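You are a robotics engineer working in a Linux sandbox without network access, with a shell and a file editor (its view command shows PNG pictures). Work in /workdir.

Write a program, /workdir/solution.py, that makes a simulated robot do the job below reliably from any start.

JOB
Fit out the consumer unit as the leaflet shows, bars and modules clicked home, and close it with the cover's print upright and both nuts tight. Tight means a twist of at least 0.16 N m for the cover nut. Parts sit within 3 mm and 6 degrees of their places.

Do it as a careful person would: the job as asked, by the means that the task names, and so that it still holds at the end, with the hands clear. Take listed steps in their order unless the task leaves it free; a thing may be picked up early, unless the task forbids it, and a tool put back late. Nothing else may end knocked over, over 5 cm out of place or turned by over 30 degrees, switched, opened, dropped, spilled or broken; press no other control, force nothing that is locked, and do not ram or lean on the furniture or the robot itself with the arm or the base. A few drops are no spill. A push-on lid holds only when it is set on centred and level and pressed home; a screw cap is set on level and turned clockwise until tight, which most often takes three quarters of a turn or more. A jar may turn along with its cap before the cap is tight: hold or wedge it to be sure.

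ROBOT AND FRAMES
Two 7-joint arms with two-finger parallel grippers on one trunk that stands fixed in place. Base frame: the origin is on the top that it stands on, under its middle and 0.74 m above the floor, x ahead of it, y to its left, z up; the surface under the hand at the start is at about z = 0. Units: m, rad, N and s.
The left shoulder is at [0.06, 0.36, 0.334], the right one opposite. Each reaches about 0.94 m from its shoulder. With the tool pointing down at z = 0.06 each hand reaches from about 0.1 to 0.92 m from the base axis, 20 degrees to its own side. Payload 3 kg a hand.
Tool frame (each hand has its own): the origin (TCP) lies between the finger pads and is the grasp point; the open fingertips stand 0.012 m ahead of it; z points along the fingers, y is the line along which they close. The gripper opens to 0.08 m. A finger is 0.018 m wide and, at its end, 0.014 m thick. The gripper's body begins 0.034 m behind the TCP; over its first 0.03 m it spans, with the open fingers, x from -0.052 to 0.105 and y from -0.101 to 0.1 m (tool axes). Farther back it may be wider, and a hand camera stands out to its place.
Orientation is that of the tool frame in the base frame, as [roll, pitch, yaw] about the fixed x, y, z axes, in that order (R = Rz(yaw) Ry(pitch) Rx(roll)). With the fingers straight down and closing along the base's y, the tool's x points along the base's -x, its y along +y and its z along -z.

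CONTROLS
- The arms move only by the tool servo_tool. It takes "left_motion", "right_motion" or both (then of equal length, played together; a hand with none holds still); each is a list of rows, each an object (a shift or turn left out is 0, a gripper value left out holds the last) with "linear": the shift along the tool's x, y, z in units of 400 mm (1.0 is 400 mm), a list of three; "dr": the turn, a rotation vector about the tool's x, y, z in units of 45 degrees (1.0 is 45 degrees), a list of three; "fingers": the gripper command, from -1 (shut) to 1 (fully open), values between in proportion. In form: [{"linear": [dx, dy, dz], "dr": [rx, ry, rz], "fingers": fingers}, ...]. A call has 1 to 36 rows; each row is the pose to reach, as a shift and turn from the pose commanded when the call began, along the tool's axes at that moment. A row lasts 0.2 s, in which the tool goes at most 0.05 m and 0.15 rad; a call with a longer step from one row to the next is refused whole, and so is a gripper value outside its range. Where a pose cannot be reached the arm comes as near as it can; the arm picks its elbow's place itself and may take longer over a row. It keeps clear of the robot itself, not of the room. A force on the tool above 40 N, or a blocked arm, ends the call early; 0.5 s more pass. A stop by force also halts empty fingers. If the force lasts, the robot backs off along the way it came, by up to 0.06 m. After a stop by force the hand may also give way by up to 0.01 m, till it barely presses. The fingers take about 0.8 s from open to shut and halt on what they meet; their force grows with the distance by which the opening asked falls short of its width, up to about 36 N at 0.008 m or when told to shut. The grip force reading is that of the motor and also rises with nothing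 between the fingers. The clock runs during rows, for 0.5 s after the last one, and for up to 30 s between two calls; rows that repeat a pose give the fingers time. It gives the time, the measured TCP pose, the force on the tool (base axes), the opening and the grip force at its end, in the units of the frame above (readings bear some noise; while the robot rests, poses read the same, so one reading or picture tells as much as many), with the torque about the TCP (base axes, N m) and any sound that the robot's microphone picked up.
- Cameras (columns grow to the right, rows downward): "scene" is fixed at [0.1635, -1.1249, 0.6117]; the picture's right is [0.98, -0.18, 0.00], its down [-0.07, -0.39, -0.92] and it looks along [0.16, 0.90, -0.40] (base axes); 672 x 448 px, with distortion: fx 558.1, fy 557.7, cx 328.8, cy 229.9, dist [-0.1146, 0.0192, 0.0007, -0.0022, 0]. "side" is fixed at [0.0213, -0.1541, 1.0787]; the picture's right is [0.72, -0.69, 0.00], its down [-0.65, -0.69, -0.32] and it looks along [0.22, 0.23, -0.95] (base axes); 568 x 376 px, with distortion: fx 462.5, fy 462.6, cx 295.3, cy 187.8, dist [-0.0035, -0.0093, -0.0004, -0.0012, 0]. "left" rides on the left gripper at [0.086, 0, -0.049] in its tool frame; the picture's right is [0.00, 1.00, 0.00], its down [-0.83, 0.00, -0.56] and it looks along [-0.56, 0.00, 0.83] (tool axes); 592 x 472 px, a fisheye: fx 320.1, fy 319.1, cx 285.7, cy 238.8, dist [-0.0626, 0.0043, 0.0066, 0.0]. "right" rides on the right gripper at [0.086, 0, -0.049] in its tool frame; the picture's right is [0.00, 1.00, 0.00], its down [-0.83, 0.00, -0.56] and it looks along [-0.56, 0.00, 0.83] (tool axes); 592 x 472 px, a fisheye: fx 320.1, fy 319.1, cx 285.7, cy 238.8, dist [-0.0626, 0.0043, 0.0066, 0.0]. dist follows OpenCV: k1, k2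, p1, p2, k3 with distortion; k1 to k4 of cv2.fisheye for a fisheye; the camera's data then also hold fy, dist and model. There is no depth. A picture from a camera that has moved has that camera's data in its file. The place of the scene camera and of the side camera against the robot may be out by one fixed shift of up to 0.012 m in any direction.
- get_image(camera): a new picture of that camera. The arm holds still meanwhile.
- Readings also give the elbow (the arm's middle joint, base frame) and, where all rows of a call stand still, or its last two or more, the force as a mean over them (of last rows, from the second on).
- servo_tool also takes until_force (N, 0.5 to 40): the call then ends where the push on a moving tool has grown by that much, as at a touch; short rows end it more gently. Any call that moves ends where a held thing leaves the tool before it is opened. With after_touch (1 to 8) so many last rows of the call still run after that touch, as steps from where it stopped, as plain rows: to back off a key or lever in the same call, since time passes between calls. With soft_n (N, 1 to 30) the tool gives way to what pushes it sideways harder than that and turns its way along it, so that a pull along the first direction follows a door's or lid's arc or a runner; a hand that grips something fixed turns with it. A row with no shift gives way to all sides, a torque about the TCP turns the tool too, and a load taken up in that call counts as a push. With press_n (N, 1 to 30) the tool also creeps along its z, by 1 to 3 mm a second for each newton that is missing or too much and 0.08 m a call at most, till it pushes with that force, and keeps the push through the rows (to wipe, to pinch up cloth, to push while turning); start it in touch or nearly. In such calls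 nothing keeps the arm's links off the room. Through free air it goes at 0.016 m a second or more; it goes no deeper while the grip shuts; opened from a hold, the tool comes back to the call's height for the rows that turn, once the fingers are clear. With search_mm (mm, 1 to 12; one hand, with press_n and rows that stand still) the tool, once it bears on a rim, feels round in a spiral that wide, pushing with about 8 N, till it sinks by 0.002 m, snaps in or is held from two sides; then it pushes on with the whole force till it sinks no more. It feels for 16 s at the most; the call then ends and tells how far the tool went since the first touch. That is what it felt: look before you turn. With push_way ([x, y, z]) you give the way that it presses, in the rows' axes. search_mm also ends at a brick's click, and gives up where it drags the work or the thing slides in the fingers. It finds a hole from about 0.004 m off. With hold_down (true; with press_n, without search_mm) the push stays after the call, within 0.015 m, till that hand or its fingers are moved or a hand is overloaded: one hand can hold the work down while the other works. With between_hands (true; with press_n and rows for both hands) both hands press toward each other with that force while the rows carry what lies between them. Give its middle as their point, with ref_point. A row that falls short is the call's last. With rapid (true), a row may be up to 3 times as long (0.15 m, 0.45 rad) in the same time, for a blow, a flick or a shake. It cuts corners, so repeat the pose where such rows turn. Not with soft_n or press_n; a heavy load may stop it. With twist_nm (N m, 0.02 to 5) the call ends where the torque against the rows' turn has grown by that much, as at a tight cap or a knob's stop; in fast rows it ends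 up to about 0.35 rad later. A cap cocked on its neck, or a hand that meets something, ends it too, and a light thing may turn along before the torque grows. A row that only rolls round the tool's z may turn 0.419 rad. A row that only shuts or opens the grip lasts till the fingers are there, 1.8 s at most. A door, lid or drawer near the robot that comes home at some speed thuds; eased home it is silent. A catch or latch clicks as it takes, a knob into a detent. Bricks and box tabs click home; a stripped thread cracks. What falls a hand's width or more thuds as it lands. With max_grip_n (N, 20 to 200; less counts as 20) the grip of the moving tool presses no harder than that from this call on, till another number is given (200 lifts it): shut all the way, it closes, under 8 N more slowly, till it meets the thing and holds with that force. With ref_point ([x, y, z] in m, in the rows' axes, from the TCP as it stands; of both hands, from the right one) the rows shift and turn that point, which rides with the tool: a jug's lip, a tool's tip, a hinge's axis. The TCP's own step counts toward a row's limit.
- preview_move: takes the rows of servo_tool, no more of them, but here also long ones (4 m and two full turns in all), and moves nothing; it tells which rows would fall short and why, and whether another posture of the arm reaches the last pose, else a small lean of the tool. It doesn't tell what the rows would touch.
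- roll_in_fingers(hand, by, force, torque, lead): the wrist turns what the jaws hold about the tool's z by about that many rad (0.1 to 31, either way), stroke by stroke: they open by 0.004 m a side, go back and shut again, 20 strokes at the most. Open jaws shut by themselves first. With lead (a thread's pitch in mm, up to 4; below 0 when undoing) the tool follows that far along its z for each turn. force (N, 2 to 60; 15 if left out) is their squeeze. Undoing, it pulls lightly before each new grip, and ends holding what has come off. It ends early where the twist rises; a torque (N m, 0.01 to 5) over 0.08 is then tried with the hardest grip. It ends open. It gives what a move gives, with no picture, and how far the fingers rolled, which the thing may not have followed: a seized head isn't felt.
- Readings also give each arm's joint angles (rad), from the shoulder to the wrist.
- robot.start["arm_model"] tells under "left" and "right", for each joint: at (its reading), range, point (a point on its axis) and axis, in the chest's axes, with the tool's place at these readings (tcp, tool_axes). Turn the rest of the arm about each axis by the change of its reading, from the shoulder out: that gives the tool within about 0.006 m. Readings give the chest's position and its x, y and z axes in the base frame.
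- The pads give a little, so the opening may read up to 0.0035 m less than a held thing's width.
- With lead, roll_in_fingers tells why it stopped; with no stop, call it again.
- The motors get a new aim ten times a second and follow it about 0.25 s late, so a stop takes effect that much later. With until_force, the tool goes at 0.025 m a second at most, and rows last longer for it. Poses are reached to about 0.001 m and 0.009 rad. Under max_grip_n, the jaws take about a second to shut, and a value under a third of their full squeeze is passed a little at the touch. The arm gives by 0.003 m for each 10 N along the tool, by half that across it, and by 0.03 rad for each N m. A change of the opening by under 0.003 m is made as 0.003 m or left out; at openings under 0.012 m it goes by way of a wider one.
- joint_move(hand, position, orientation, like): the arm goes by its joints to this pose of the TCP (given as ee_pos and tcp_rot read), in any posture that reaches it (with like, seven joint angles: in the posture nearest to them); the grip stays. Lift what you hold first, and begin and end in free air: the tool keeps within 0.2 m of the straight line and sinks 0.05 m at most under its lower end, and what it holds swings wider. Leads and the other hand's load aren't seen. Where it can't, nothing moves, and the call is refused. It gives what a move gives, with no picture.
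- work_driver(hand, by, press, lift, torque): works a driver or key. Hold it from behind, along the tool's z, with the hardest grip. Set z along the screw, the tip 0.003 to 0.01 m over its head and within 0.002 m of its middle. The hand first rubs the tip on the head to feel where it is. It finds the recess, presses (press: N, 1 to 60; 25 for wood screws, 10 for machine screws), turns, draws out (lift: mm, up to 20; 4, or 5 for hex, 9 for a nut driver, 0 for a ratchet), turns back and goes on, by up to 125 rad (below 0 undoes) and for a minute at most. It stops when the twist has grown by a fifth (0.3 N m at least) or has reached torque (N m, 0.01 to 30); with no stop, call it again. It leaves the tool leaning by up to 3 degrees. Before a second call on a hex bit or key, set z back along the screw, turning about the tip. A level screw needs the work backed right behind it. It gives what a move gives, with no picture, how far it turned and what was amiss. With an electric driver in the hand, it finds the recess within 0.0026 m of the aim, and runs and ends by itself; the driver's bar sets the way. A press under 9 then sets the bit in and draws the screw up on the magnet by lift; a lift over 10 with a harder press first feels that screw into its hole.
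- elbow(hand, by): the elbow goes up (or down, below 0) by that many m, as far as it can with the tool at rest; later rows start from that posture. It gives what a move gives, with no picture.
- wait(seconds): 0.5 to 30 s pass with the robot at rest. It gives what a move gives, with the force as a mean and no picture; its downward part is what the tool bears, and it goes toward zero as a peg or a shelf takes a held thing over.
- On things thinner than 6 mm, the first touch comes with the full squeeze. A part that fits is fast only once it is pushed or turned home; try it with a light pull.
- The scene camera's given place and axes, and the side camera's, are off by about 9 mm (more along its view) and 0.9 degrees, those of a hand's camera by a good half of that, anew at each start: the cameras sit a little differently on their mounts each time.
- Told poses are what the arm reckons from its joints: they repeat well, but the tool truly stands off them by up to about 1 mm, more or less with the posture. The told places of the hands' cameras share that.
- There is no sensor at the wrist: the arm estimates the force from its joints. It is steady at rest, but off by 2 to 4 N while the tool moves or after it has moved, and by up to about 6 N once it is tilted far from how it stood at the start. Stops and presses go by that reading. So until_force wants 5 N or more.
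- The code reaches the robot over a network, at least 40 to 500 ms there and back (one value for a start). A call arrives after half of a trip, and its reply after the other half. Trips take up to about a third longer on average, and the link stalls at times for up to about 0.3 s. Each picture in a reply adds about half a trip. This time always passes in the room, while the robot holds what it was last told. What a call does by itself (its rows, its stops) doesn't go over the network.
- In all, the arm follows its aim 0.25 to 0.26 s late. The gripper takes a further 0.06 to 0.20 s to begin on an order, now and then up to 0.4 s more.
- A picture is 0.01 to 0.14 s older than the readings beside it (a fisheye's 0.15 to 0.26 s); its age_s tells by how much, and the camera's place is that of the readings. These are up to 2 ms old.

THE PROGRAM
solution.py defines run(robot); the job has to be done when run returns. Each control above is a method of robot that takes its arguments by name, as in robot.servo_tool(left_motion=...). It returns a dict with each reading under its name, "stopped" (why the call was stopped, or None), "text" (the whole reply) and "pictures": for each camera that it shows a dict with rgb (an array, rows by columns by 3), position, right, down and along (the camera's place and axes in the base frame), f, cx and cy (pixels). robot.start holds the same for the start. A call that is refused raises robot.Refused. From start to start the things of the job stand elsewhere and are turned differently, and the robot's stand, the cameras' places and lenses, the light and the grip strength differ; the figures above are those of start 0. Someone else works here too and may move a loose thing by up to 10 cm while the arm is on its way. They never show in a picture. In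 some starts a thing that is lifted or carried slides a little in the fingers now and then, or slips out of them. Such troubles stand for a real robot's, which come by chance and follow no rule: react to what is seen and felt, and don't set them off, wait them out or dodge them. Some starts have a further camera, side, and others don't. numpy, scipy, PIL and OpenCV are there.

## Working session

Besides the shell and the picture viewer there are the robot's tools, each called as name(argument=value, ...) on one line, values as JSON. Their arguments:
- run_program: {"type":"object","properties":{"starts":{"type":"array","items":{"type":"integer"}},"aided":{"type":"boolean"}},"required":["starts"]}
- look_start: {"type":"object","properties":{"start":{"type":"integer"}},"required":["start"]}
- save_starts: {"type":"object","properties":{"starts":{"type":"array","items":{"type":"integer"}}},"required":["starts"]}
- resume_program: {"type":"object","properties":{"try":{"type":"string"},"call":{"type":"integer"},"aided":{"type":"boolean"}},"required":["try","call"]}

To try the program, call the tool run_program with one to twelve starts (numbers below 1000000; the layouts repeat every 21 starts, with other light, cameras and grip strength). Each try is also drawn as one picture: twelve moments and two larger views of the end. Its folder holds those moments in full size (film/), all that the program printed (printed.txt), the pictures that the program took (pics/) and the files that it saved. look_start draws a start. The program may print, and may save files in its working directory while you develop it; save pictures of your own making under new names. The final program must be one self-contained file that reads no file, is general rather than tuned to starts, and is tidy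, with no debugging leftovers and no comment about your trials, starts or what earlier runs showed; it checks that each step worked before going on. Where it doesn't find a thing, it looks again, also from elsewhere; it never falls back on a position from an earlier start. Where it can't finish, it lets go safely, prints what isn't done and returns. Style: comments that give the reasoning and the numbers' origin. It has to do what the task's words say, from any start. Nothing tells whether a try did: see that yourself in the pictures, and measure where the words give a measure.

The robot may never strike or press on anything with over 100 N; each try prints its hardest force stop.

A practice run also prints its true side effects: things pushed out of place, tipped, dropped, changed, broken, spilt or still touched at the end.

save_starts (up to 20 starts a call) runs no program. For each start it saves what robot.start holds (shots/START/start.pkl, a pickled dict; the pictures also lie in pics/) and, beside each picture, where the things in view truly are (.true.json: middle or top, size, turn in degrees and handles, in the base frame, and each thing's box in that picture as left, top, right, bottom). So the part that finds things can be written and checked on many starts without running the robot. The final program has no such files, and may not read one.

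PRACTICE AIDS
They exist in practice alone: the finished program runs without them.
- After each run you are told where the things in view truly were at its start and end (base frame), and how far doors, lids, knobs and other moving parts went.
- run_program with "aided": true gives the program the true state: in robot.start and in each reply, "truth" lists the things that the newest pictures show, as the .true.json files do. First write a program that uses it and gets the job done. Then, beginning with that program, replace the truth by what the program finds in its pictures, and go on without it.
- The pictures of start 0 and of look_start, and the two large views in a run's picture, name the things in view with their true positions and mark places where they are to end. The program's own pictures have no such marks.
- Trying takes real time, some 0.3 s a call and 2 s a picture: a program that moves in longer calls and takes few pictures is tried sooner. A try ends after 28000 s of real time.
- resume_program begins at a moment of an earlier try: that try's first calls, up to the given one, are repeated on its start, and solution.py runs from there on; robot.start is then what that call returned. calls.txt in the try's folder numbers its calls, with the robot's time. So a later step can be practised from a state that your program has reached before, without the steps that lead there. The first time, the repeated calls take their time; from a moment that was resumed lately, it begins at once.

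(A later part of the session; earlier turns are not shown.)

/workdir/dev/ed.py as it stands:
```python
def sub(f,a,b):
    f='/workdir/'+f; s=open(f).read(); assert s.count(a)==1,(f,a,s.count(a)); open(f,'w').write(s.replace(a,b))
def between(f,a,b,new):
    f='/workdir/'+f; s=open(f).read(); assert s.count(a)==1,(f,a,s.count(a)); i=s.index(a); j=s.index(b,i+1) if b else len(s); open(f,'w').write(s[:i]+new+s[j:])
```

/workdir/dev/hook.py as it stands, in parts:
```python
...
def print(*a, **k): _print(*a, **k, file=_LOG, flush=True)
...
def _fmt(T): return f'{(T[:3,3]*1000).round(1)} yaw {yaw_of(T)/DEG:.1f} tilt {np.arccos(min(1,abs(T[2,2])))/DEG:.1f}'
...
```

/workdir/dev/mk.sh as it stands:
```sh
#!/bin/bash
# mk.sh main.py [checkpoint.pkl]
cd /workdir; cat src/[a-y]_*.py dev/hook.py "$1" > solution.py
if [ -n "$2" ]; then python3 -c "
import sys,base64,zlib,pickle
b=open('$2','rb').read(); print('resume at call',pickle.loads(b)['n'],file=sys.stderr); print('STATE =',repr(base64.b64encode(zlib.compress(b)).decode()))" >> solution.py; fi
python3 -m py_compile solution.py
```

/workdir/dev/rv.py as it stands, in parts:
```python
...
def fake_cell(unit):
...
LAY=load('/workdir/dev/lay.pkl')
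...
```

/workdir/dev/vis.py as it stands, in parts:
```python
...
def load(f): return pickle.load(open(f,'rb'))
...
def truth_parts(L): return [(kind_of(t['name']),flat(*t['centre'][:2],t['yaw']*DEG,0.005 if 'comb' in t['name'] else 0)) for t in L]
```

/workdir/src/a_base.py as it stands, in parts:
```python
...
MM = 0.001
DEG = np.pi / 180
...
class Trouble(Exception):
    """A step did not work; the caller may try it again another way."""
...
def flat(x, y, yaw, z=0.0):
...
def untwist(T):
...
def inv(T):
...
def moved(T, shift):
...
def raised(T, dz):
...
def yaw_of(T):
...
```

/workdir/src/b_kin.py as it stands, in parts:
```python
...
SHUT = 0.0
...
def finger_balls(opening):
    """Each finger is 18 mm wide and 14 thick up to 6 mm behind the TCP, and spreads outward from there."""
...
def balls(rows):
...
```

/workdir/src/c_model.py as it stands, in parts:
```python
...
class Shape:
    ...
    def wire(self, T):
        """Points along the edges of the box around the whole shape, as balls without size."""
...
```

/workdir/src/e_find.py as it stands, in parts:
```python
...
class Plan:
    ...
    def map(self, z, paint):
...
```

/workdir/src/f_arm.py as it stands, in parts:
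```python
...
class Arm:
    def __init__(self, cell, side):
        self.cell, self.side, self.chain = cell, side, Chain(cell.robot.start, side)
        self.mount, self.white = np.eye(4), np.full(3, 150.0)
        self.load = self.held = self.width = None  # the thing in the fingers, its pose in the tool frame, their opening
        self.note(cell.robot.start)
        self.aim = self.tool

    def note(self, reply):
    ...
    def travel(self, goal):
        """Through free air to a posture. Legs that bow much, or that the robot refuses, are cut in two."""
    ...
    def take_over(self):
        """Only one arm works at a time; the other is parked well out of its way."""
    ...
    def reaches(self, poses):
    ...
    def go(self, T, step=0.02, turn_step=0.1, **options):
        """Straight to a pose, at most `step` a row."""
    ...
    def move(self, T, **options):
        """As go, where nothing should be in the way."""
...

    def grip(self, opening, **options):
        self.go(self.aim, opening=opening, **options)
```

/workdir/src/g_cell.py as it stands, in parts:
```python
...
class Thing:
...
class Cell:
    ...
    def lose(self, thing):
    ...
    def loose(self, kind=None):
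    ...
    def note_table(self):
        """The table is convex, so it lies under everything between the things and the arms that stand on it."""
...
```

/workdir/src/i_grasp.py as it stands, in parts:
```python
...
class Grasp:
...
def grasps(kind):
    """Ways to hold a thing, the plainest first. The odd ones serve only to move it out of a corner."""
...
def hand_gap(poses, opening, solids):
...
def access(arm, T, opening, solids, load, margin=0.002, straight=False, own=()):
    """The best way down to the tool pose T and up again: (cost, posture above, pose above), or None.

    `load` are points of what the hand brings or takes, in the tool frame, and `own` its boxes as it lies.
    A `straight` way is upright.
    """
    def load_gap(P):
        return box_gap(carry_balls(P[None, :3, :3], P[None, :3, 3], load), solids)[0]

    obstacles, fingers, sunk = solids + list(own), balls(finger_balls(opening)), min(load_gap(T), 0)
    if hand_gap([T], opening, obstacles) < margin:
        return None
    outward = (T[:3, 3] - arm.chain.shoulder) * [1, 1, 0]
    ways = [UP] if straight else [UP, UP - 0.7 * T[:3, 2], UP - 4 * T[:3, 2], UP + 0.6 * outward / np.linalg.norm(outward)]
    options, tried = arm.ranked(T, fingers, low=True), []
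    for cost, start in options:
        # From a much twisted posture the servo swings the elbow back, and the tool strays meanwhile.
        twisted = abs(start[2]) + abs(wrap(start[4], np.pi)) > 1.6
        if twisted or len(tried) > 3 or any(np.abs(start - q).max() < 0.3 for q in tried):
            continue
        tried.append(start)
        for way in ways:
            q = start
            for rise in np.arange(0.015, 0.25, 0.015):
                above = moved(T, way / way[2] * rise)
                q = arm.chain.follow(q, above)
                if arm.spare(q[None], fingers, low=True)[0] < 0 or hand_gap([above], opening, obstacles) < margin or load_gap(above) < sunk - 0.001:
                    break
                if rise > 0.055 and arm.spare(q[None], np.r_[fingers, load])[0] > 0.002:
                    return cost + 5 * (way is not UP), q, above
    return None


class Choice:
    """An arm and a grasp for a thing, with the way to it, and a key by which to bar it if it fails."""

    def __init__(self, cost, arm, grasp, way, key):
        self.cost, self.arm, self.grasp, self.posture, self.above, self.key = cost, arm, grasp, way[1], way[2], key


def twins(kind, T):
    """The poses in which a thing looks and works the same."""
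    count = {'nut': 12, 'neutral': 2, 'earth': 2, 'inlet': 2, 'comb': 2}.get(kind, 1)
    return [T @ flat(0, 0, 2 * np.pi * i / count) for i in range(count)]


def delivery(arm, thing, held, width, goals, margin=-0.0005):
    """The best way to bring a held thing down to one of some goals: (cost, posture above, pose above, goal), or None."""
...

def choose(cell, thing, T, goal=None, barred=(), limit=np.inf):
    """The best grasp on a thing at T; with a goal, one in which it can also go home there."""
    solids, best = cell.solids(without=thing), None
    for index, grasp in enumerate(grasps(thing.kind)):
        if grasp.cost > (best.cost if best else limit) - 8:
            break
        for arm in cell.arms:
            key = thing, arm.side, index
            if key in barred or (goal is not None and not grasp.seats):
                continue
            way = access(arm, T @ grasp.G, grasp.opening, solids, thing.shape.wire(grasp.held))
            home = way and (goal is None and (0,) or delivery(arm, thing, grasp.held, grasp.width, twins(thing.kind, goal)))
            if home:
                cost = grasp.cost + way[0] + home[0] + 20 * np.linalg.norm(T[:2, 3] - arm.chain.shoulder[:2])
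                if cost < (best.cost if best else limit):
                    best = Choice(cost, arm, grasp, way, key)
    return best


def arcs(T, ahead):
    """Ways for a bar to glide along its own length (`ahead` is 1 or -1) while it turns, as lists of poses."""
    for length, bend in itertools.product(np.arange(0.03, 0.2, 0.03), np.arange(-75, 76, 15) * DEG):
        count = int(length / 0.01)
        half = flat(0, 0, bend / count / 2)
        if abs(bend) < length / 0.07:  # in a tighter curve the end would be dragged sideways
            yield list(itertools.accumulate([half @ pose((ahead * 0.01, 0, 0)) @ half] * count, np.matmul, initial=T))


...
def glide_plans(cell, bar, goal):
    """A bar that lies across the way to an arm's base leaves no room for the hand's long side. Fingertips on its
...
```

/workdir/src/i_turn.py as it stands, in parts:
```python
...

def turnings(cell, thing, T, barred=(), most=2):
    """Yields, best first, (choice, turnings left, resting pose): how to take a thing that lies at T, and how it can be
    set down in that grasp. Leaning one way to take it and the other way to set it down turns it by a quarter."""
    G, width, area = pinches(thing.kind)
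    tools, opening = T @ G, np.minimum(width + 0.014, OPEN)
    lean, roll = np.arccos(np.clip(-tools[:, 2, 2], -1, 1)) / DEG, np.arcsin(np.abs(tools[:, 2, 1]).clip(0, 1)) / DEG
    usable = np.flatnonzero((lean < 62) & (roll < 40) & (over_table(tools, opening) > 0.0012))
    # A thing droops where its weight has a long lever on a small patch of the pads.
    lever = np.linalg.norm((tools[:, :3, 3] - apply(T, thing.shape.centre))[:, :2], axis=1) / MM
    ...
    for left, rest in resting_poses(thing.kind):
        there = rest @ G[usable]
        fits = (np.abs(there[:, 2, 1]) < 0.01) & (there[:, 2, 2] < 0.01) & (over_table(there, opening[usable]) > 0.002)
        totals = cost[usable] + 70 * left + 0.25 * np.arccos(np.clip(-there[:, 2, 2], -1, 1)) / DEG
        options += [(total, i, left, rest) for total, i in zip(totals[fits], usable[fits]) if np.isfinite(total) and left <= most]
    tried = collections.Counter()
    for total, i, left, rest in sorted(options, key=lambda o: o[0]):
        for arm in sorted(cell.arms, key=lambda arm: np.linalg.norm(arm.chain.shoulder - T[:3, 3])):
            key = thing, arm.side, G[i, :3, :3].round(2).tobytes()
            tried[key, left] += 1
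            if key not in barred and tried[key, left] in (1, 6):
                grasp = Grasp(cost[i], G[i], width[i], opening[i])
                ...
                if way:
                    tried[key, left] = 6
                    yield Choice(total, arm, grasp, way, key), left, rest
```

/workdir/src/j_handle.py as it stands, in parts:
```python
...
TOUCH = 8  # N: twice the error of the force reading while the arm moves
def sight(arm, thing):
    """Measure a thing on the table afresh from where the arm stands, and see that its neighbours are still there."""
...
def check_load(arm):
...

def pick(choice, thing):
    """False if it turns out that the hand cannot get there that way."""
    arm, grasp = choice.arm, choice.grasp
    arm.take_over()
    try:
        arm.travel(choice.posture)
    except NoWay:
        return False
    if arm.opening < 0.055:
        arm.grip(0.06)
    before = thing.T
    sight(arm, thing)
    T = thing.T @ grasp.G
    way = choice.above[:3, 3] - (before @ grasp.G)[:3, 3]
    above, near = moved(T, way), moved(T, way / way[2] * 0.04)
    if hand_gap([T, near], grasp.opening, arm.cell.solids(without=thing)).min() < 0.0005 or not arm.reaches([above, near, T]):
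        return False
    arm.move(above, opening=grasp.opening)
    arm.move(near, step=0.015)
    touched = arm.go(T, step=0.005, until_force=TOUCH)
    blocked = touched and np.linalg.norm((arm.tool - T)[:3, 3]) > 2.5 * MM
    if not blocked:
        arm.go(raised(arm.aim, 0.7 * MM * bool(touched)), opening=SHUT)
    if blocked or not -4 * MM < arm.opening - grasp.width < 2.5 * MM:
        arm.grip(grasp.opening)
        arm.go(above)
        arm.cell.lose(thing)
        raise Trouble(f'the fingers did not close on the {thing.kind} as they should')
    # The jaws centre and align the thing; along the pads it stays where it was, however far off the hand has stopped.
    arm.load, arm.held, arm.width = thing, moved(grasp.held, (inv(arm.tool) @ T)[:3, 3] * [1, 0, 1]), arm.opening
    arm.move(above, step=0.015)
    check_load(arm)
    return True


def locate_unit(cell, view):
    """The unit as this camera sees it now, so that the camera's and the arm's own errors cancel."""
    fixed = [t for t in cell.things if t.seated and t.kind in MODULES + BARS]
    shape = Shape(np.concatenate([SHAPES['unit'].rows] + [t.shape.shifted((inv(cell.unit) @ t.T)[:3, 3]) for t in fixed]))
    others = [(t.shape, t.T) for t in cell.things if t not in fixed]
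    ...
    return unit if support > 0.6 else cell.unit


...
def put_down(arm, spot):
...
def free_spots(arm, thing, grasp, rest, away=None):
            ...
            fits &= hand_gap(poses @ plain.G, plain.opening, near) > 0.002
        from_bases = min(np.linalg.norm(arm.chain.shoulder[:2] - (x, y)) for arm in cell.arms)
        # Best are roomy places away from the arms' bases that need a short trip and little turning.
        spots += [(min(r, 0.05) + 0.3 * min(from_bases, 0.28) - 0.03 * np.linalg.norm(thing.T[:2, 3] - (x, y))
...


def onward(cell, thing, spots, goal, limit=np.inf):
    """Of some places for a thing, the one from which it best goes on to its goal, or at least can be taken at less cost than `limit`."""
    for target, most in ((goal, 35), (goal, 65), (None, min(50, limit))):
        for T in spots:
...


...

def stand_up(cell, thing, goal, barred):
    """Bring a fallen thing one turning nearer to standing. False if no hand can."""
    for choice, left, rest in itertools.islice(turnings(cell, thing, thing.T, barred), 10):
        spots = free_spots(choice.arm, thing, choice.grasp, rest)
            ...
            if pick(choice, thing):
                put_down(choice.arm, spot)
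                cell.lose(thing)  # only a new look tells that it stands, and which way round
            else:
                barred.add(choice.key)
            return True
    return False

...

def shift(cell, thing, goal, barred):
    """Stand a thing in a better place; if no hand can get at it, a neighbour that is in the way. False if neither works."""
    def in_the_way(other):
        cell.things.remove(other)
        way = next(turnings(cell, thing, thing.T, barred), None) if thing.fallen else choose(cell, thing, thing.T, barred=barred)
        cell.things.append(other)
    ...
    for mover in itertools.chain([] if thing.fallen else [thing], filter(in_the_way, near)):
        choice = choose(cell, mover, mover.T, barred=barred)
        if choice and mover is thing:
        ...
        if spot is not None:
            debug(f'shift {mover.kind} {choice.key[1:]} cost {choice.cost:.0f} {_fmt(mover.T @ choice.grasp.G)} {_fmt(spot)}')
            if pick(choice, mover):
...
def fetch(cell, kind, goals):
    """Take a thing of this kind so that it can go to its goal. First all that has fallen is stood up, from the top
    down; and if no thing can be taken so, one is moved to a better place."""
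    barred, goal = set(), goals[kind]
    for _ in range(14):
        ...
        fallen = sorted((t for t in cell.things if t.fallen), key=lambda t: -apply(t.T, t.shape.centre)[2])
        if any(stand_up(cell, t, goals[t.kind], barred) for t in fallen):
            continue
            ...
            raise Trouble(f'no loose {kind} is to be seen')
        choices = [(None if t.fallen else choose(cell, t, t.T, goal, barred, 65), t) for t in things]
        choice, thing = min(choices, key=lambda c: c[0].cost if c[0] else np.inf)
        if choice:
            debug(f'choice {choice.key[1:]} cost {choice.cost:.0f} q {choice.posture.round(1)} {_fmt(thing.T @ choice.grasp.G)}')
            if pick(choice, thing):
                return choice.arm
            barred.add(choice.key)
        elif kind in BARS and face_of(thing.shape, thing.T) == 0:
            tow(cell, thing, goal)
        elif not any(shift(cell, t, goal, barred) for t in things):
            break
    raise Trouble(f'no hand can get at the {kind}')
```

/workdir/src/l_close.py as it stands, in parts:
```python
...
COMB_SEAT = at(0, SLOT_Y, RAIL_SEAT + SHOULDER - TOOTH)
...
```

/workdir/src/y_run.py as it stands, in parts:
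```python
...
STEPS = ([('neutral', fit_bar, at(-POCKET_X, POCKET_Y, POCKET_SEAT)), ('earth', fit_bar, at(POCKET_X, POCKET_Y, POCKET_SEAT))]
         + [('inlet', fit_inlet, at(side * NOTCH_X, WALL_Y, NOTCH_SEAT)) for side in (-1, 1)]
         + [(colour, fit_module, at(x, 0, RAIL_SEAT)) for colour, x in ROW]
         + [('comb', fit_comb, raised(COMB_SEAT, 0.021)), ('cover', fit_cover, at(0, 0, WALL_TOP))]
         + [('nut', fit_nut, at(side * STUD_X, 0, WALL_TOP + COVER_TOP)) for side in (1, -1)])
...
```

```bash
cd /workdir; python3 - <<'EOF'
exec(open('/workdir/dev/ed.py').read())
# grip repeats after a force stop
sub('src/f_arm.py', """    def grip(self, opening, **options):
        self.go(self.aim, opening=opening, **options)
""", """    def grip(self, opening):
        \"\"\"The jolt of a touch can stop the call and halt the fingers; then they are told again.\"\"\"
        for _ in range(3):
            if not self.go(self.aim, opening=opening):
                break

    def has_failed_at(self, T):
        return any(np.abs(untwist(inv(P) @ T) / ([0.012] * 3 + [0.15] * 3)).max() < 1 for P in self.failures)
""")
sub('src/f_arm.py', """        self.note(cell.robot.start)
        self.aim = self.tool
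""", """        self.failures = []  # tool poses at which a grasp did not work
        self.note(cell.robot.start)
        self.aim = self.tool
""")
# access: own boxes with their own margin
sub('src/i_grasp.py', """    obstacles, fingers, sunk = solids + list(own), balls(finger_balls(opening)), min(load_gap(T), 0)
    if hand_gap([T], opening, obstacles) < margin:
        return None
""", """    def cramped(P):
        return hand_gap([P], opening, solids) < margin or (own and hand_gap([P], opening, own) < 0.0005)

    fingers, sunk = balls(finger_balls(opening)), min(load_gap(T), 0)
    if cramped(T) or (own and arm.has_failed_at(T)):
        return None
""")
sub('src/i_grasp.py', """            q = start
            for rise in np.arange(0.015, 0.25, 0.015):""", """            q = start
            if any(cramped(moved(T, way / way[2] * rise)) for rise in (0.0075, 0.0225)):
                continue
            for rise in np.arange(0.015, 0.25, 0.015):""")
sub('src/i_grasp.py', "or hand_gap([above], opening, obstacles) < margin or load_gap", "or cramped(above) or load_gap")
between('src/i_grasp.py', "class Choice:", "def twins", '''class Choice:
    """An arm and a grasp for a thing, with the way to it."""

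    def __init__(self, cost, arm, grasp, way):
        self.cost, self.arm, self.grasp, self.posture, self.above = cost, arm, grasp, way[1], way[2]


''')
between('src/i_grasp.py', "def choose(", "def arcs", '''def choose(cell, thing, T, goal=None, limit=np.inf):
    """The best grasp on a thing at T; with a goal, one in which it can also go home there."""
    solids, own, best = cell.solids(without=thing), thing.shape.solids(T), None
    for grasp in grasps(thing.kind):
        if grasp.cost > (best.cost if best else limit) - 8:
            break
        for arm in cell.arms if goal is None or grasp.seats else ():
            way = access(arm, T @ grasp.G, grasp.opening, solids, thing.shape.wire(grasp.held), own=own)
            home = way and (goal is None and (0,) or delivery(arm, thing, grasp.held, grasp.width, twins(thing.kind, goal)))
            if home:
                cost = grasp.cost + way[0] + home[0] + 20 * np.linalg.norm(T[:2, 3] - arm.chain.shoulder[:2])
                if cost < (best.cost if best else limit):
                    best = Choice(cost, arm, grasp, way)
    return best


''')
sub('src/i_turn.py', "def turnings(cell, thing, T, barred=(), most=2):", "def turnings(cell, thing, T, most=2):")
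sub('src/i_turn.py', """            key = thing, arm.side, G[i, :3, :3].round(2).tobytes()
            tried[key, left] += 1
            if key not in barred and tried[key, left] in (1, 6):""", """            key = arm.side, G[i, :3, :3].round(2).tobytes(), left
            tried[key] += 1
            if tried[key] in (1, 6):""")
sub('src/i_turn.py', """                    tried[key, left] = 6
                    yield Choice(total, arm, grasp, way, key), left, rest""", """                    tried[key] = 6
                    yield Choice(total, arm, grasp, way), left, rest""")
between('src/j_handle.py', "def pick(", "def locate_unit", '''def pick(choice, thing):
    """False if it turns out that the hand cannot get there that way. A grasp that fails is not tried again."""
    arm, grasp, planned = choice.arm, choice.grasp, thing.T @ choice.grasp.G
    arm.take_over()
    try:
        arm.travel(choice.posture)
    except NoWay:
        arm.failures.append(planned)
        return False
    if arm.opening < 0.055:
        arm.grip(0.06)
    sight(arm, thing)
    T, way = thing.T @ grasp.G, (choice.above - planned)[:3, 3]
    above, near = moved(T, way), moved(T, way / way[2] * 0.04)
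    arm.failures.append(T)
    if hand_gap([T, near], grasp.opening, arm.cell.solids(without=thing)).min() < 0.0005 or not arm.reaches([above, near, T]):
        return False
    arm.move(above, opening=grasp.opening)
    arm.move(near, step=0.015)
    touched = arm.go(T, step=0.005, until_force=TOUCH)
    blocked = touched and np.linalg.norm((arm.tool - T)[:3, 3]) > 2.5 * MM
    if not blocked:
        if touched:
            arm.go(raised(arm.aim, 0.7 * MM))
        arm.grip(SHUT)
    if blocked or not -4 * MM < arm.opening - grasp.width < 2.5 * MM:
        arm.grip(grasp.opening)
        arm.go(above)
        arm.cell.lose(thing)
        raise Trouble(f'the fingers did not close on the {thing.kind} as they should')
    arm.failures.pop()
    # The jaws centre and align the thing; along the pads it stays where it was, however far off the hand has stopped.
    arm.load, arm.held, arm.width = thing, moved(grasp.held, (inv(arm.tool) @ T)[:3, 3] * [1, 0, 1]), arm.opening
    arm.move(above, step=0.015)
    check_load(arm)
    return True


''')
sub('src/j_handle.py', "def stand_up(cell, thing, goal, barred):", "def stand_up(cell, thing, goal):")
sub('src/j_handle.py', "turnings(cell, thing, thing.T, barred), 10)", "turnings(cell, thing, thing.T), 10)")
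sub('src/j_handle.py', """which way round
            else:
                barred.add(choice.key)
""", "which way round\n")
sub('src/j_handle.py', "def shift(cell, thing, goal, barred):", "def shift(cell, thing, goal):")
sub('src/j_handle.py', "next(turnings(cell, thing, thing.T, barred), None) if thing.fallen else choose(cell, thing, thing.T, barred=barred)", "next(turnings(cell, thing, thing.T), None) if thing.fallen else choose(cell, thing, thing.T)")
sub('src/j_handle.py', "choose(cell, mover, mover.T, barred=barred)", "choose(cell, mover, mover.T)")
sub('src/j_handle.py', "{choice.key[1:]} cost {choice.cost:.0f} {_fmt(mover", "{choice.arm.side} cost {choice.cost:.0f} {_fmt(mover")
sub('src/j_handle.py', """                put_down(choice.arm, spot)
            else:
                barred.add(choice.key)
""", """                put_down(choice.arm, spot)
""")
sub('src/j_handle.py', "barred, goal = set(), goals[kind]", "goal = goals[kind]")
sub('src/j_handle.py', "stand_up(cell, t, goals[t.kind], barred)", "stand_up(cell, t, goals[t.kind])")
sub('src/j_handle.py', "choose(cell, t, t.T, goal, barred, 65)", "choose(cell, t, t.T, goal, 65)")
sub('src/j_handle.py', "{choice.key[1:]} cost {choice.cost:.0f} q", "{choice.arm.side} cost {choice.cost:.0f} q")
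sub('src/j_handle.py', """                return choice.arm
            barred.add(choice.key)
""", """                return choice.arm
""")
sub('src/j_handle.py', """shift(cell, t, goal, barred) for t in things):
            break
""", """shift(cell, t, goal) for t in things):
            break
    for arm in cell.arms:
        arm.failures.clear()  # with nothing else left, they get another chance
""")
EOF
grep -n "barred\|\.key" src/*.py; sed -n 1,60p dev/t25.py; cat dev/rv.py
```

```text
exec(open("dev/rv.py").read())
for s in map(int,sys.argv[1:]):
    L=LAY[s]; uy=[t for t in L if 'comb' in t['name']][0]['centre'][1]+0.27; U=flat(0.36,uy,-np.pi/2)
    c=fake_cell(U); c.things=[Thing(k,T) for k,T in truth_parts(L)]; c.note_table(); line=[]; t0=time.time()
    for k,p,*_ in STEPS[:2]:
        goal=U@p; t=[t for t in c.things if t.kind==k][0]
        for i in range(4):
            ch=choose(c,t,t.T,goal,limit=65)
            if ch: line.append(f'{k}:{ch.arm.side[0]}{ch.cost:.0f}/{ch.grasp.cost:.0f}'); break
            pl=next(glide_plans(c,t,goal),None)
            if not pl: line.append(k+':NONE'); break
            t.T=pl[-1][-1]; line.append(f'[{pl[0].side} x{pl[1][0,3]*1e3:.0f} yaw{yaw_of(pl[1])/DEG:.0f} lean{np.arcsin(pl[1][2,0])/DEG:.0f} n{len(pl[-1])} -> {t.T[:2,3].round(3)} {yaw_of(t.T)/DEG:.0f}]')
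        t.T=goal; t.seated=True
    print(s,' '.join(line),round(time.time()-t0),'s',flush=True)
exec(open("/workdir/dev/vis.py").read())
def RV(run,n,cal=None):
    d=load(f'{run}/v{n:03d}.pkl'); p=dict(d['pic'],rgb=cv2.imread(f'{run}/v{n:03d}.png')[...,::-1])
    m,w=cal[d['side']] if cal else (d['mount'],d['white'])
    v=View(p,d['tool'],d['opening'],m,w); v.d=d; return v
def R(k): return sorted(glob.glob(f'/workdir/runs/{k:03d}_*'))[0]
class FakeRobot:
    start=load('/workdir/shots/0/start.pkl')
def fake_cell(unit):
    c=Cell(FakeRobot()); c.unit=unit; return c
LAY=load('/workdir/dev/lay.pkl')
SURV={0:'runs/010_start0',**{s:f'runs/011_start{s}' for s in (1,3,4,5,6,7,8,9,10,12,17)}}
def survey_views(s):
    cal=load(SURV[s]+'/cal.pkl'); return cal['unit'],[RV(SURV[s],n,cal) for n in list(range(6,12))+list(range(17,23))]
```

```bash
cd /workdir; cat dev/vis.py | head -40; grep -n "def truth_parts" -A22 dev/*.py | head -40; python3 -c "
import pickle; L=pickle.load(open('dev/lay.pkl','rb')); print(type(L), list(L)[:30] if isinstance(L,dict) else len(L)); print([t['name'] for t in L[0]])"
```

```text
import sys,pickle,glob,time; sys.path.insert(0,'/workdir/dev')
import os
for f in sorted(glob.glob('/workdir/src/[a-y]_*.py')): exec(compile(open(f).read(),f,'exec'))
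from sheet import sheet
def debug(*a): pass
def _fmt(T): return ''
np.set_printoptions(precision=4,suppress=True,linewidth=200)
def load(f): return pickle.load(open(f,'rb'))
def overlay(v,shape,T,others=[],S=3,crop=True,pad=25,px=None):
    e=Edges(v,shape,T,others); off,tr=e.offsets(T,2) if len(e.points) else ([],[])
    uv=v.project(apply(T,e.points)) if len(e.points) else v.project(T[None,:3,3])
    lo=np.maximum(uv.min(0)-pad,0).astype(int) if crop else np.zeros(2,int); hi=np.minimum(uv.max(0)+pad,[592,472]).astype(int) if crop else np.array([592,472])
    if px: S=px/max(hi-lo)
    im=cv2.resize(v.rgb[lo[1]:hi[1],lo[0]:hi[0],::-1].astype(np.uint8),None,fx=S,fy=S,interpolation=cv2.INTER_CUBIC)
    for p,o,t in zip(uv,off,tr):
        c=(0,255,0) if t>0.3 and abs(o)<0.6 else (0,200,255) if t>0.3 else (255,0,255)
        cv2.circle(im,tuple((((p-lo+0.5)*S-0.5)*16).astype(int)),20,c,-1,cv2.LINE_AA,4)
    return im
def render(v,scene,k=2):
    u,w=np.meshgrid(np.arange(0,592,k),np.arange(0,472,k)); px=np.c_[u.ravel(),w.ravel()].astype(float)
    d,p,c=trace(scene+[v.hand,(TABLE,np.eye(4))],v,v.rays(px))
    return p.reshape(u.shape),c.reshape(u.shape+(3,)),v.image[::k,::k]
NAMES={'inlet':'inlet','comb':'comb','cover':'cover','neutral':'neutral','earth':'earth','stair':'orange'}
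def kind_of(n):
    for k,v in NAMES.items():
        if k in n: return v
    return n.split()[0]
def truth_parts(L): return [(kind_of(t['name']),flat(*t['centre'][:2],t['yaw']*DEG,0.005 if 'comb' in t['name'] else 0)) for t in L]
dev/vis.py:28:def truth_parts(L): return [(kind_of(t['name']),flat(*t['centre'][:2],t['yaw']*DEG,0.005 if 'comb' in t['name'] else 0)) for t in L]
<class 'dict'> [0, 1, 2, 3, 4, 5, 6, 7, 8, 9, 10, 11, 12, 13, 14, 15, 16, 17, 18, 19]
['cable inlet', 'cable inlet', 'comb busbar', 'consumer unit cover', 'neutral bar', 'earth bar', 'red main switch', 'yellow trip switch', 'purple marked breaker', 'blue marked breaker', 'blue marked breaker', 'black marked breaker', 'green marked breaker', 'green marked breaker', 'stair timer module', 'blank module']
```

```bash
cd /workdir; cat > dev/t50.py <<'EOF'
# dry run of the fetch planning over layouts
exec(open("dev/rv.py").read())
def pick(choice, thing):
    a=choice.arm; a.load,a.held,a.width=thing,choice.grasp.held,choice.grasp.width; line.append(f'{thing.kind[:3]}:{a.side[0]}{choice.cost:.0f}'); return True
def put_down(arm, spot):
    arm.load.T=spot; arm.load=None; line.append(f'->({spot[0,3]:.2f},{spot[1,3]:.2f},{yaw_of(spot)/DEG:.0f})')
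def tow(cell, bar, goal):
    pl=next(glide_plans(cell,bar,goal),None)
    if not pl: raise Trouble('no tow')
    bar.T=pl[-1][-1]; line.append(f'[tow {len(pl[-1])}]')
for s in map(int,sys.argv[1:]):
    L=LAY[s]; uy=[t for t in L if 'comb' in t['name']][0]['centre'][1]+0.27; U=flat(0.36,uy,-np.pi/2)
    c=fake_cell(U); c.things=[Thing(k,T) for k,T in truth_parts(L)]; c.things+=[Thing('holder',t.T) for t in c.things if t.kind=='comb']
    ps=[(0.477,uy-0.377),(0.585,uy-0.357)]; c.things+=[Thing('nut',flat(*p,0)) for p in ps]
    c.note_table(); line=[]; t0=time.time()
    c.things+=[]
    for i,(k,m,p) in enumerate(STEPS):
        goals = {kind: c.unit @ place for kind, _, place in STEPS + STEPS[:i:-1] + [STEPS[i]]}
        if not c.loose(k): line.append(k+'?'); continue
        try: a=fetch(c,k,goals); t=a.load; a.load=None
        except Trouble as e: line.append(f'FAIL {e}'); t=c.loose(k)[0]
        t.T=U@(COMB_SEAT if k=='comb' else p); t.seated=True
    print(s,' '.join(line),round(time.time()-t0),'s',flush=True)
EOF
(OMP_NUM_THREADS=1 timeout 570 python3 dev/t50.py 0 2 4 6 8 10 12 14 16 18 > /tmp/a.txt 2>&1 &  OMP_NUM_THREADS=1 timeout 570 python3 dev/t50.py 1 3 5 7 9 11 13 15 17 19 > /tmp/b.txt 2>&1; wait); cat /tmp/a.txt /tmp/b.txt
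```

```text
0 [tow 10] neu:r45 ear:l56 inl:r20 inl:r21 red:r12 yel:r12 pur:l19 blu:l14 blu:l42 ->(0.17,0.05,-120) blu:l16 bla:l16 gre:l14 gre:r48 ->(0.25,-0.15,-60) gre:l14 ora:r12 bla:r13 blank? com:r20 cov:l15 nut:r10 nut:r11 32 s
2 neu:l50 [tow 7] ear:r19 inl:r11 inl:r12 red:r14 yel:r12 pur:l32 ->(0.17,0.05,-30) pur:l15 blu:l16 blu:r74 ->(0.15,-0.10,-60) blu:l30 bla:l25 gre:r40 ->(0.15,-0.10,-60) gre:l31 gre:l25 ->(0.27,-0.22,-90) gre:l15 ora:r13 bla:r15 blank? com:r19 cov:l14 nut:r9 nut:r11 31 s
4 neu:r17 [tow 10] ear:r25 inl:r10 inl:l30 ->(0.20,-0.10,-90) inl:l13 red:r17 yel:r13 pur:r79 ->(0.15,-0.10,-60) pur:l31 blu:l40 ->(0.17,0.05,-30) blu:l14 blu:r57 ->(0.15,-0.10,-60) blu:l31 bla:l41 ->(0.17,-0.05,-30) bla:r17 gre:l17 gre:r37 ora:r14 bla:r42 blank? com:r20 cov:l13 nut:r9 nut:r11 38 s
6 [tow 16] neu:l38 [tow 13] ear:r55 inl:r12 inl:r36 red:r13 yel:r12 pur:l31 blu:r10 blu:l39 ->(0.37,-0.25,-120) blu:r13 bla:l17 gre:l15 gre:l36 ->(0.32,-0.22,-90) gre:l16 ora:r13 bla:l22 blank? com:r20 cov:l15 nut:r10 nut:r11 36 s
8 neu:r19 ear:r62 inl:l13 inl:l34 ->(0.20,0.03,-90) inl:l11 red:r14 yel:r12 pur:r75 ->(0.15,-0.10,-60) pur:l31 blu:l14 blu:r40 ->(0.15,-0.10,-60) blu:l31 bla:l25 ->(0.17,-0.07,-150) bla:r31 gre:r44 gre:l36 ->(0.17,-0.07,-150) gre:r31 ora:r14 bla:r16 blank? com:r20 cov:l13 nut:r9 nut:r11 37 s
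10 [tow 10] neu:r30 [tow 16] ear:r17 inl:r12 inl:l42 ->(0.17,0.10,-30) inl:r20 red:r17 yel:r12 pur:l23 blu:l12 blu:l28 bla:l14 gre:l15 gre:r51 ora:r13 bla:r14 blank? com:r20 cov:l14 nut:r9 nut:r11 34 s
12 [tow 10] neu:l57 [tow 7] [tow 4] ear:l34 inl:r12 inl:r16 red:r13 yel:r13 pur:l33 blu:r9 blu:l24 bla:l26 gre:l14 gre:r46 ->(0.25,-0.15,-60) gre:l14 ora:r13 bla:r15 blank? com:r20 cov:l15 nut:r10 nut:r11 39 s
14 neu:r51 [tow 4] ear:r25 inl:l11 inl:l13 red:r20 yel:r14 pur:r46 ->(0.20,-0.10,0) pur:l16 blu:l21 blu:r31 ->(0.15,-0.10,-60) blu:l30 bla:l45 ->(0.37,-0.42,-90) bla:r22 gre:r50 gre:l24 ->(0.17,0.10,-90) gre:r25 ora:l18 bla:r17 blank? com:r21 cov:l13 nut:r20 nut:r12 42 s
16 neu:r34 [tow 10] ear:l30 inl:r9 inl:l27 ->(0.20,0.05,-90) inl:l9 red:r13 yel:r12 pur:l27 ->(0.17,0.08,-120) pur:r25 blu:l15 blu:l39 ->(0.17,-0.07,-150) blu:r31 bla:l14 gre:l24 gre:r40 ->(0.15,-0.10,-60) gre:l31 ora:r14 bla:r16 blank? com:r19 cov:l16 nut:r9 nut:r11 35 s
18 neu:r27 [tow 7] ear:r20 inl:l9 inl:r12 red:r14 yel:r12 pur:l42 ->(0.17,-0.07,-150) pur:r30 blu:l14 blu:r75 ->(0.15,-0.10,-60) blu:l30 bla:l21 gre:l16 gre:r55 ->(0.17,-0.07,-150) gre:r31 ora:r13 bla:r15 blank? com:r19 cov:l15 nut:r9 nut:r11 35 s
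1 neu:r34 [tow 13] ear:r18 inl:l17 inl:l28 ->(0.20,0.05,-90) inl:l10 red:r13 yel:r13 pur:r71 ->(0.32,-0.27,-90) pur:l17 blu:l19 blu:r72 ->(0.32,-0.27,-90) blu:l17 bla:l23 ->(0.32,-0.27,-90) bla:l17 gre:l16 gre:r24 ora:r13 bla:l21 blank? com:r20 cov:l14 nut:r9 nut:r11 32 s
3 neu:r17 [tow 16] ear:r58 inl:l13 inl:r37 ->(0.20,-0.02,-90) inl:r11 red:r16 yel:r12 pur:l24 blu:l15 blu:l28 ->(0.17,-0.07,-150) blu:r30 bla:l18 gre:l14 gre:r57 ora:r13 bla:l19 blank? com:r20 cov:l14 nut:r9 nut:r11 27 s
5 neu:r22 ear:r44 inl:r25 inl:l32 ->(0.20,-0.10,-90) inl:l13 red:r19 yel:l18 pur:r47 ->(0.20,0.13,-90) pur:r15 blu:l24 blu:r42 ->(0.32,-0.47,-60) blu:r33 bla:l35 ->(0.17,0.10,-90) bla:r25 gre:r36 ->(0.32,-0.45,-90) gre:r51 gre:r48 ->(0.32,-0.45,-90) gre:r51 ora:l19 bla:r18 blank? com:r21 cov:l13 nut:r20 nut:r12 57 s
7 neu:r22 [tow 10] [tow 4] ear:r47 inl:r11 inl:l31 red:r16 yel:r14 pur:l60 ->(0.37,-0.17,-90) pur:r12 blu:l18 blu:l34 ->(0.27,-0.27,-90) blu:l19 bla:l29 ->(0.17,-0.07,-150) bla:r30 gre:l15 gre:r57 ->(0.30,-0.20,-60) gre:l15 ora:r14 bla:r14 blank? com:r20 cov:l14 nut:r9 nut:r11 41 s
9 neu:r18 ear:l32 inl:l19 inl:l63 ->(0.20,-0.07,-90) inl:l12 red:r18 yel:l17 pur:r41 ->(0.17,-0.10,-30) pur:l26 blu:r75 ->(0.15,-0.10,-60) blu:l30 blu:r66 ->(0.35,-0.32,-90) blu:l20 bla:r72 ->(0.15,-0.10,-60) bla:l30 gre:r35 ->(0.17,-0.10,-30) gre:l25 gre:r72 ->(0.15,-0.10,-60) gre:l30 ora:r21 bla:r25 blank? com:r21 cov:l13 nut:r20 nut:r12 45 s
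11 neu:r31 [tow 10] ear:r47 inl:l11 inl:l17 red:r15 yel:r12 pur:l64 ->(0.37,-0.35,-90) pur:l19 blu:l21 blu:r42 ->(0.15,-0.10,-60) blu:l30 bla:r57 ->(0.17,0.05,-120) bla:l15 gre:r15 gre:l17 ora:l18 bla:r24 blank? com:r19 cov:l14 nut:r9 nut:r11 30 s
13 neu:r60 ear:l62 inl:r11 inl:r13 red:r12 yel:r12 pur:l18 blu:l13 blu:r78 ->(0.37,-0.25,-90) blu:r14 bla:l15 gre:r35 ->(0.30,-0.22,-120) gre:l18 gre:r60 ->(0.22,-0.10,-120) gre:l15 ora:r12 bla:l22 blank? com:r20 cov:l16 nut:r10 nut:r11 31 s
15 neu:r35 [tow 10] ear:l57 inl:l14 inl:r15 red:r15 yel:r12 pur:l40 ->(0.17,0.05,-30) pur:l15 blu:l14 blu:r77 ->(0.27,-0.17,-90) blu:l15 bla:l17 gre:l32 gre:r43 ora:r13 bla:r14 blank? com:r20 cov:l14 nut:r9 nut:r11 31 s
17 neu:r51 [tow 10] ear:r60 inl:r14 inl:l25 ->(0.15,0.10,-90) inl:r26 red:r14 yel:r12 pur:l19 blu:l11 blu:l25 ->(0.32,-0.22,-120) blu:l18 bla:l24 gre:r11 gre:l32 ->(0.25,-0.15,-90) gre:l14 ora:r12 bla:r17 blank? com:r20 cov:l15 nut:r10 nut:r11 36 s
19 neu:r29 [tow 7] ear:r61 inl:r11 inl:l13 red:r12 yel:r13 pur:l36 blu:l17 blu:l35 ->(0.17,-0.07,-150) blu:r30 bla:l25 ->(0.17,-0.07,-150) bla:r30 gre:l14 gre:r41 ->(0.15,-0.10,-60) gre:l30 ora:r13 bla:r14 blank? com:r20 cov:l14 nut:r9 nut:r11 32 s
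```

```bash
cd /workdir; python3 - <<'EOF'
exec(open('/workdir/dev/ed.py').read())
sub('src/j_handle.py', """        from_bases = min(np.linalg.norm(arm.chain.shoulder[:2] - (x, y)) for arm in cell.arms)
        # Best are roomy places away from the arms' bases that need""", """        from_bases = min([np.hypot(x, y)] + [np.linalg.norm(arm.chain.shoulder[:2] - (x, y)) for arm in cell.arms])
        # Best are roomy places away from the mast and the arms' bases that need""")
sub('src/j_handle.py', "((goal, 35), (goal, 65), (None", "((goal, 22), (goal, 35), (goal, 65), (None")
EOF
(OMP_NUM_THREADS=1 timeout 570 python3 dev/t50.py 0 2 4 8 14 > /tmp/a.txt 2>&1 &  OMP_NUM_THREADS=1 timeout 570 python3 dev/t50.py 5 7 9 19 > /tmp/b.txt 2>&1; wait); cat /tmp/a.txt /tmp/b.txt | sed 's/red:.*yel:[lr][0-9]* //; s/ora:.*//'
```

```text
0 [tow 10] neu:r45 ear:l56 inl:r20 inl:r21 pur:l19 blu:l14 blu:l42 ->(0.37,-0.22,-90) blu:r12 bla:l16 gre:l14 gre:r48 ->(0.25,-0.15,-60) gre:l14 
2 neu:l50 [tow 7] ear:r19 inl:r11 inl:r12 pur:l32 ->(0.37,-0.20,-90) pur:r12 blu:l16 blu:r74 ->(0.35,-0.20,-90) blu:r16 bla:l25 gre:r40 ->(0.35,-0.32,-90) gre:l21 gre:l25 ->(0.27,-0.22,-90) gre:l15 
4 neu:r17 [tow 10] ear:r25 inl:r10 inl:l30 ->(0.20,0.15,-90) inl:r16 pur:r79 ->(0.40,-0.37,-90) pur:r14 blu:l40 ->(0.20,-0.15,0) blu:l16 blu:r57 ->(0.40,-0.37,-90) blu:r14 bla:l41 ->(0.20,-0.15,0) bla:l16 gre:l17 gre:r37 
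8 neu:r19 ear:r62 inl:l13 inl:l34 ->(0.20,0.15,-90) inl:r16 pur:r75 ->(0.35,-0.25,-90) pur:l17 blu:l14 blu:r40 ->(0.35,-0.40,-90) blu:r45 bla:l25 ->(0.32,-0.25,-90) bla:l16 gre:r44 gre:l36 ->(0.27,-0.27,-90) gre:l18 
14 neu:r51 [tow 4] ear:r25 inl:l11 inl:l13 pur:r46 ->(0.40,-0.42,-90) pur:r15 blu:l21 blu:r31 ->(0.37,-0.30,-90) blu:l18 bla:l45 ->(0.37,-0.42,-90) bla:r22 gre:r50 gre:l24 ->(0.35,-0.30,-90) gre:l17 
5 neu:r22 ear:r44 inl:r25 inl:l32 ->(0.20,-0.10,-90) inl:l13 pur:r47 ->(0.37,-0.30,-90) pur:l18 blu:l24 blu:r42 ->(0.32,-0.47,-60) blu:r33 bla:l35 ->(0.37,-0.42,-90) bla:r22 gre:r36 ->(0.32,-0.45,-90) gre:r51 gre:r48 ->(0.32,-0.45,-90) gre:r51 
7 neu:r22 [tow 10] [tow 4] ear:r47 inl:r11 inl:l31 pur:l60 ->(0.37,-0.17,-90) pur:r12 blu:l18 blu:l34 ->(0.27,-0.27,-90) blu:l19 bla:l29 ->(0.35,-0.17,-120) bla:r10 gre:l15 gre:r57 ->(0.30,-0.20,-60) gre:l15 
9 neu:r18 ear:l32 inl:l19 inl:l63 ->(0.22,0.13,-90) inl:l21 pur:r41 ->(0.40,-0.42,-90) pur:r15 blu:r75 ->(0.35,-0.32,-90) blu:l20 blu:r66 ->(0.35,-0.32,-90) blu:l20 bla:r72 ->(0.35,-0.32,-90) bla:l20 gre:r35 ->(0.40,-0.42,-90) gre:r15 gre:r72 ->(0.35,-0.32,-90) gre:l20 
19 neu:r29 [tow 7] ear:r61 inl:r11 inl:l13 pur:l36 blu:l17 blu:l35 ->(0.37,-0.15,-90) blu:r12 bla:l25 ->(0.27,-0.27,-120) bla:l20 gre:l14 gre:r41 ->(0.27,-0.20,-60) gre:l15 
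```

```bash
cd /workdir; dev/mk.sh dev/m2.py
```

```text
(no output)
```

run_program(starts=[0,2], aided=true)

```text
start 0: the program ran to its end; ended at 2078 s after 1054 calls; force stops 1, the hardest at 40 N; side effects: none; picture: runs/034_start0/film.png
truly, at the start (base frame, m): cable inlet middle [0.166, 0.137, 0.012], turned -92.0 degrees; cable inlet middle [0.208, 0.014, 0.012], turned -101.0 degrees; comb busbar middle [0.485, -0.17, 0.015], turned -90.0 degrees; consumer unit cover middle [0.396, 0.43, 0.028], turned -83.0 degrees; neutral bar middle [0.164, 0.264, 0.011], turned -122.0 degrees; earth bar middle [0.252, 0.406, 0.011], turned -110.0 degrees; red main switch middle [0.376, -0.231, 0.037], turned -92.0 degrees; yellow trip switch middle [0.394, -0.103, 0.037], turned -107.0 degrees; purple marked breaker middle [0.251, -0.254, 0.037], turned -94.0 degrees; blue marked breaker middle [0.224, -0.096, 0.037], turned -100.0 degrees; blue marked breaker middle [0.137, -0.246, 0.037], turned -113.0 degrees; black marked breaker middle [0.259, -0.199, 0.037], turned -97.0 degrees; green marked breaker middle [0.25, -0.321, 0.037], turned -65.0 degrees; green marked breaker middle [0.282, -0.149, 0.037], turned -80.0 degrees; stair timer module middle [0.393, -0.168, 0.035], turned -98.0 degrees; blank module middle [0.402, -0.306, 0.033], turned -99.0 degrees
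truly, at the end (base frame, m): cable inlet middle [0.272, 0.04, 0.033], turned -90.0 degrees; cable inlet middle [0.272, 0.16, 0.033], turned 90.0 degrees; comb busbar middle [0.323, 0.1, 0.068], turned 90.0 degrees; consumer unit cover middle [0.36, 0.1, 0.073], turned -90.0 degrees; neutral bar middle [0.422, 0.16, 0.036], turned -90.0 degrees; earth bar middle [0.422, 0.04, 0.036], turned -90.0 degrees; red main switch middle [0.36, 0.199, 0.059], turned -90.0 degrees; yellow trip switch middle [0.36, 0.163, 0.059], turned -90.0 degrees; purple marked breaker middle [0.36, 0.136, 0.059], turned -90.0 degrees; blue marked breaker middle [0.36, 0.118, 0.059], turned -90.0 degrees; blue marked breaker middle [0.36, 0.1, 0.06], turned -90.0 degrees; black marked breaker middle [0.36, 0.082, 0.059], turned -90.0 degrees; green marked breaker middle [0.36, 0.046, 0.059], turned -90.0 degrees; green marked breaker middle [0.36, 0.064, 0.059], turned -90.0 degrees; stair timer module middle [0.36, 0.028, 0.057], turned -90.0 degrees; blank module middle [0.36, 0.01, 0.055], turned -90.0 degrees
done

start 2: the program ran to its end; ended at 1800 s after 1042 calls; force stops 0; side effects: none; picture: runs/034_start2/film.png
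truly, at the start (base frame, m): cable inlet middle [0.194, -0.015, 0.012], turned -90.0 degrees; cable inlet middle [0.201, -0.072, 0.012], turned -90.0 degrees; comb busbar middle [0.485, -0.27, 0.015], turned -90.0 degrees; consumer unit cover middle [0.39, 0.339, 0.028], turned -92.0 degrees; neutral bar middle [0.117, 0.173, 0.011], turned -86.0 degrees; earth bar middle [0.21, 0.306, 0.011], turned -92.0 degrees; red main switch middle [0.411, -0.343, 0.037], turned -80.0 degrees; yellow trip switch middle [0.386, -0.224, 0.037], turned -99.0 degrees; purple marked breaker middle [0.151, -0.215, 0.037], turned -76.0 degrees; blue marked breaker middle [0.264, -0.203, 0.037], turned -102.0 degrees; blue marked breaker middle [0.222, -0.361, 0.037], turned -85.0 degrees; black marked breaker middle [0.288, -0.307, 0.037], turned -93.0 degrees; green marked breaker middle [0.287, -0.428, 0.037], turned -93.0 degrees; green marked breaker middle [0.228, -0.269, 0.037], turned -91.0 degrees; stair timer module middle [0.403, -0.276, 0.035], turned -92.0 degrees; blank module middle [0.4, -0.403, 0.033], turned -86.0 degrees
truly, at the end (base frame, m): cable inlet middle [0.272, -0.06, 0.033], turned -90.0 degrees; cable inlet middle [0.271, 0.06, 0.033], turned -90.0 degrees; comb busbar middle [0.324, -0.001, 0.067], turned 90.0 degrees; consumer unit cover middle [0.36, 0.0, 0.073], turned -90.0 degrees; neutral bar middle [0.422, 0.06, 0.036], turned 90.0 degrees; earth bar middle [0.422, -0.06, 0.036], turned -90.0 degrees; red main switch middle [0.36, 0.099, 0.059], turned -90.0 degrees; yellow trip switch middle [0.36, 0.063, 0.059], turned -90.0 degrees; purple marked breaker middle [0.36, 0.036, 0.059], turned -90.0 degrees; blue marked breaker middle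 [0.36, 0.018, 0.059], turned -90.0 degrees; blue marked breaker middle [0.36, 0.0, 0.059], turned -90.0 degrees; black marked breaker middle [0.36, -0.018, 0.059], turned -90.0 degrees; green marked breaker middle [0.36, -0.054, 0.059], turned -90.0 degrees; green marked breaker middle [0.36, -0.036, 0.059], turned -90.0 degrees; stair timer module middle [0.36, -0.072, 0.057], turned -90.0 degrees; blank module middle [0.36, -0.09, 0.055], turned -90.0 degrees
done
```

```bash
cd /workdir; for s in 0 2; do echo == $s; grep -n -v '^   ' runs/034_start$s/log.txt | cut -c1-160 | grep -v -e checkpoint -e STEP; grep -h -e 'twist' -e 'placed' -e 'passed its' -e searched -e '!!' runs/034_start$s/log.txt | cut -c1-200; done
```

```text
== 0
128:purple: the purple does not click
148:purple: the purple does not click
188:blue: the blue does not click
244:black: the black does not click
362:comb: the comb does not find its slots
374:comb: the comb does not find its slots
382:comb: the comb does not find its slots
413:cover: the cover does not go in
   !! joint_move was refused: it found no way there; nothing moved
   !! joint_move was refused: it found no way there; nothing moved
   placed 0.95 0.4 0.0 0.1 -0 0 -2
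   placed 0.96 0.5 0.2 0.0 0 -0 2
   [887] servo l 360.5 76.6 81.5 F 1 -1 -1 w45.0  the force on the tool passed its limit at 40 N (the readings are from 
   comb twists [np.float64(0.21), np.float64(0.32), np.float64(0.11)] 0.0071 -0.7 0.4 -0.8 0 -3 -3
   comb twists [np.float64(0.01), np.float64(0.24), np.float64(0.17)] 0.0071 -0.1 -0.4 -0.4 -3 1 -2
   comb twists [np.float64(0.05), np.float64(0.2), np.float64(0.07)] 0.0071 0.1 -0.1 -0.4 1 0 4
   comb twists [np.float64(-0.19), np.float64(0.22), np.float64(0.14)] 0.0071 -0.0 -0.3 0.2 2 2 3
   placed 0.86 -0.5 0.3 0.3 2 -5 -3
   [1778] roll_ r 359.6 -33.3 108.8 F 0 -2 2 w30.7  the twist at the wrist rose to the torque asked for
   twist -0.05 0.29 [0.22 0.28 0.35] 
   placed 0.81 -1.3 -1.0 0.2 5 -3 0
   [2034] roll_ r 360.2 231.6 108.7 F -1 -1 0 w29.8  the twist at the wrist rose to the torque asked for
   twist -0.02 0.09 [ 0.15  0.16  0.14  0.04 -0.07 -0.04  0.07  0.2   0.3   0.25  0.16  0.24  0.1   0.19  0.27  0.14  0.16  0.22] 
   placed 0.84 0.1 0.4 -0.1 0 1 -0
== 2
149:blue: stopped in row 5 (right hand): the held thing left the tool; the commanded pose is now the measured one
220:green: stopped in row 4 (right hand): the held thing left the tool; the commanded pose is now the measured one
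228:green: stopped in row 6 (left hand): the held thing left the tool; the commanded pose is now the measured one
311:comb: the comb does not find its slots
324:comb: the comb does not find its slots
339:cover: stopped in row 5 (left hand): the held thing left the tool; the commanded pose is now the measured one
   !! joint_move was refused: it found no way there; nothing moved
   placed 0.97 0.4 -0.3 -0.2 2 0 -1
   placed 0.97 0.2 0.2 -0.0 -1 0 -2
   !! joint_move was refused: it found no way there; nothing moved
   !! joint_move was refused: it found no way there; nothing moved
   !! joint_move was refused: it found no way there; nothing moved
   comb twists [np.float64(-0.01), np.float64(0.15), np.float64(0.02)] 0.0071 0.2 0.6 -0.6 -3 2 4
   comb twists [np.float64(-0.05), np.float64(0.17), np.float64(-0.04)] 0.0071 0.6 -0.0 0.1 -1 1 -3
   comb twists [np.float64(-0.13), np.float64(0.21), np.float64(0.0)] 0.0071 -0.2 -0.2 -0.4 -4 -2 0
   placed 0.91 -1.0 -0.3 0.6 -1 -4 -2
   [1488] roll_ r 359.9 -132.6 107.9 F 0 0 0 w30.9  the twist at the wrist rose to the torque asked for
   twist 0.00 0.13 [0.07 0.05 0.07 0.19 0.16 0.19 0.15 0.16 0.12 0.19 0.2  0.18 0.28 0.31 0.31] 
   placed 0.88 -0.9 -0.4 0.6 1 -3 -0
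   [1768] roll_ r 360.2 133.4 108.3 F 0 0 1 w29.6  the twist at the wrist rose to the torque asked for
   twist -0.15 -0.02 [-0.08 -0.1  -0.02  0.03  0.06 -0.04  0.02  0.03  0.13  0.2   0.13  0.22  0.24  0.19  0.32  0.28  0.21  0.27] 
   placed 0.82 0.4 0.4 0.2 0 1 0
```

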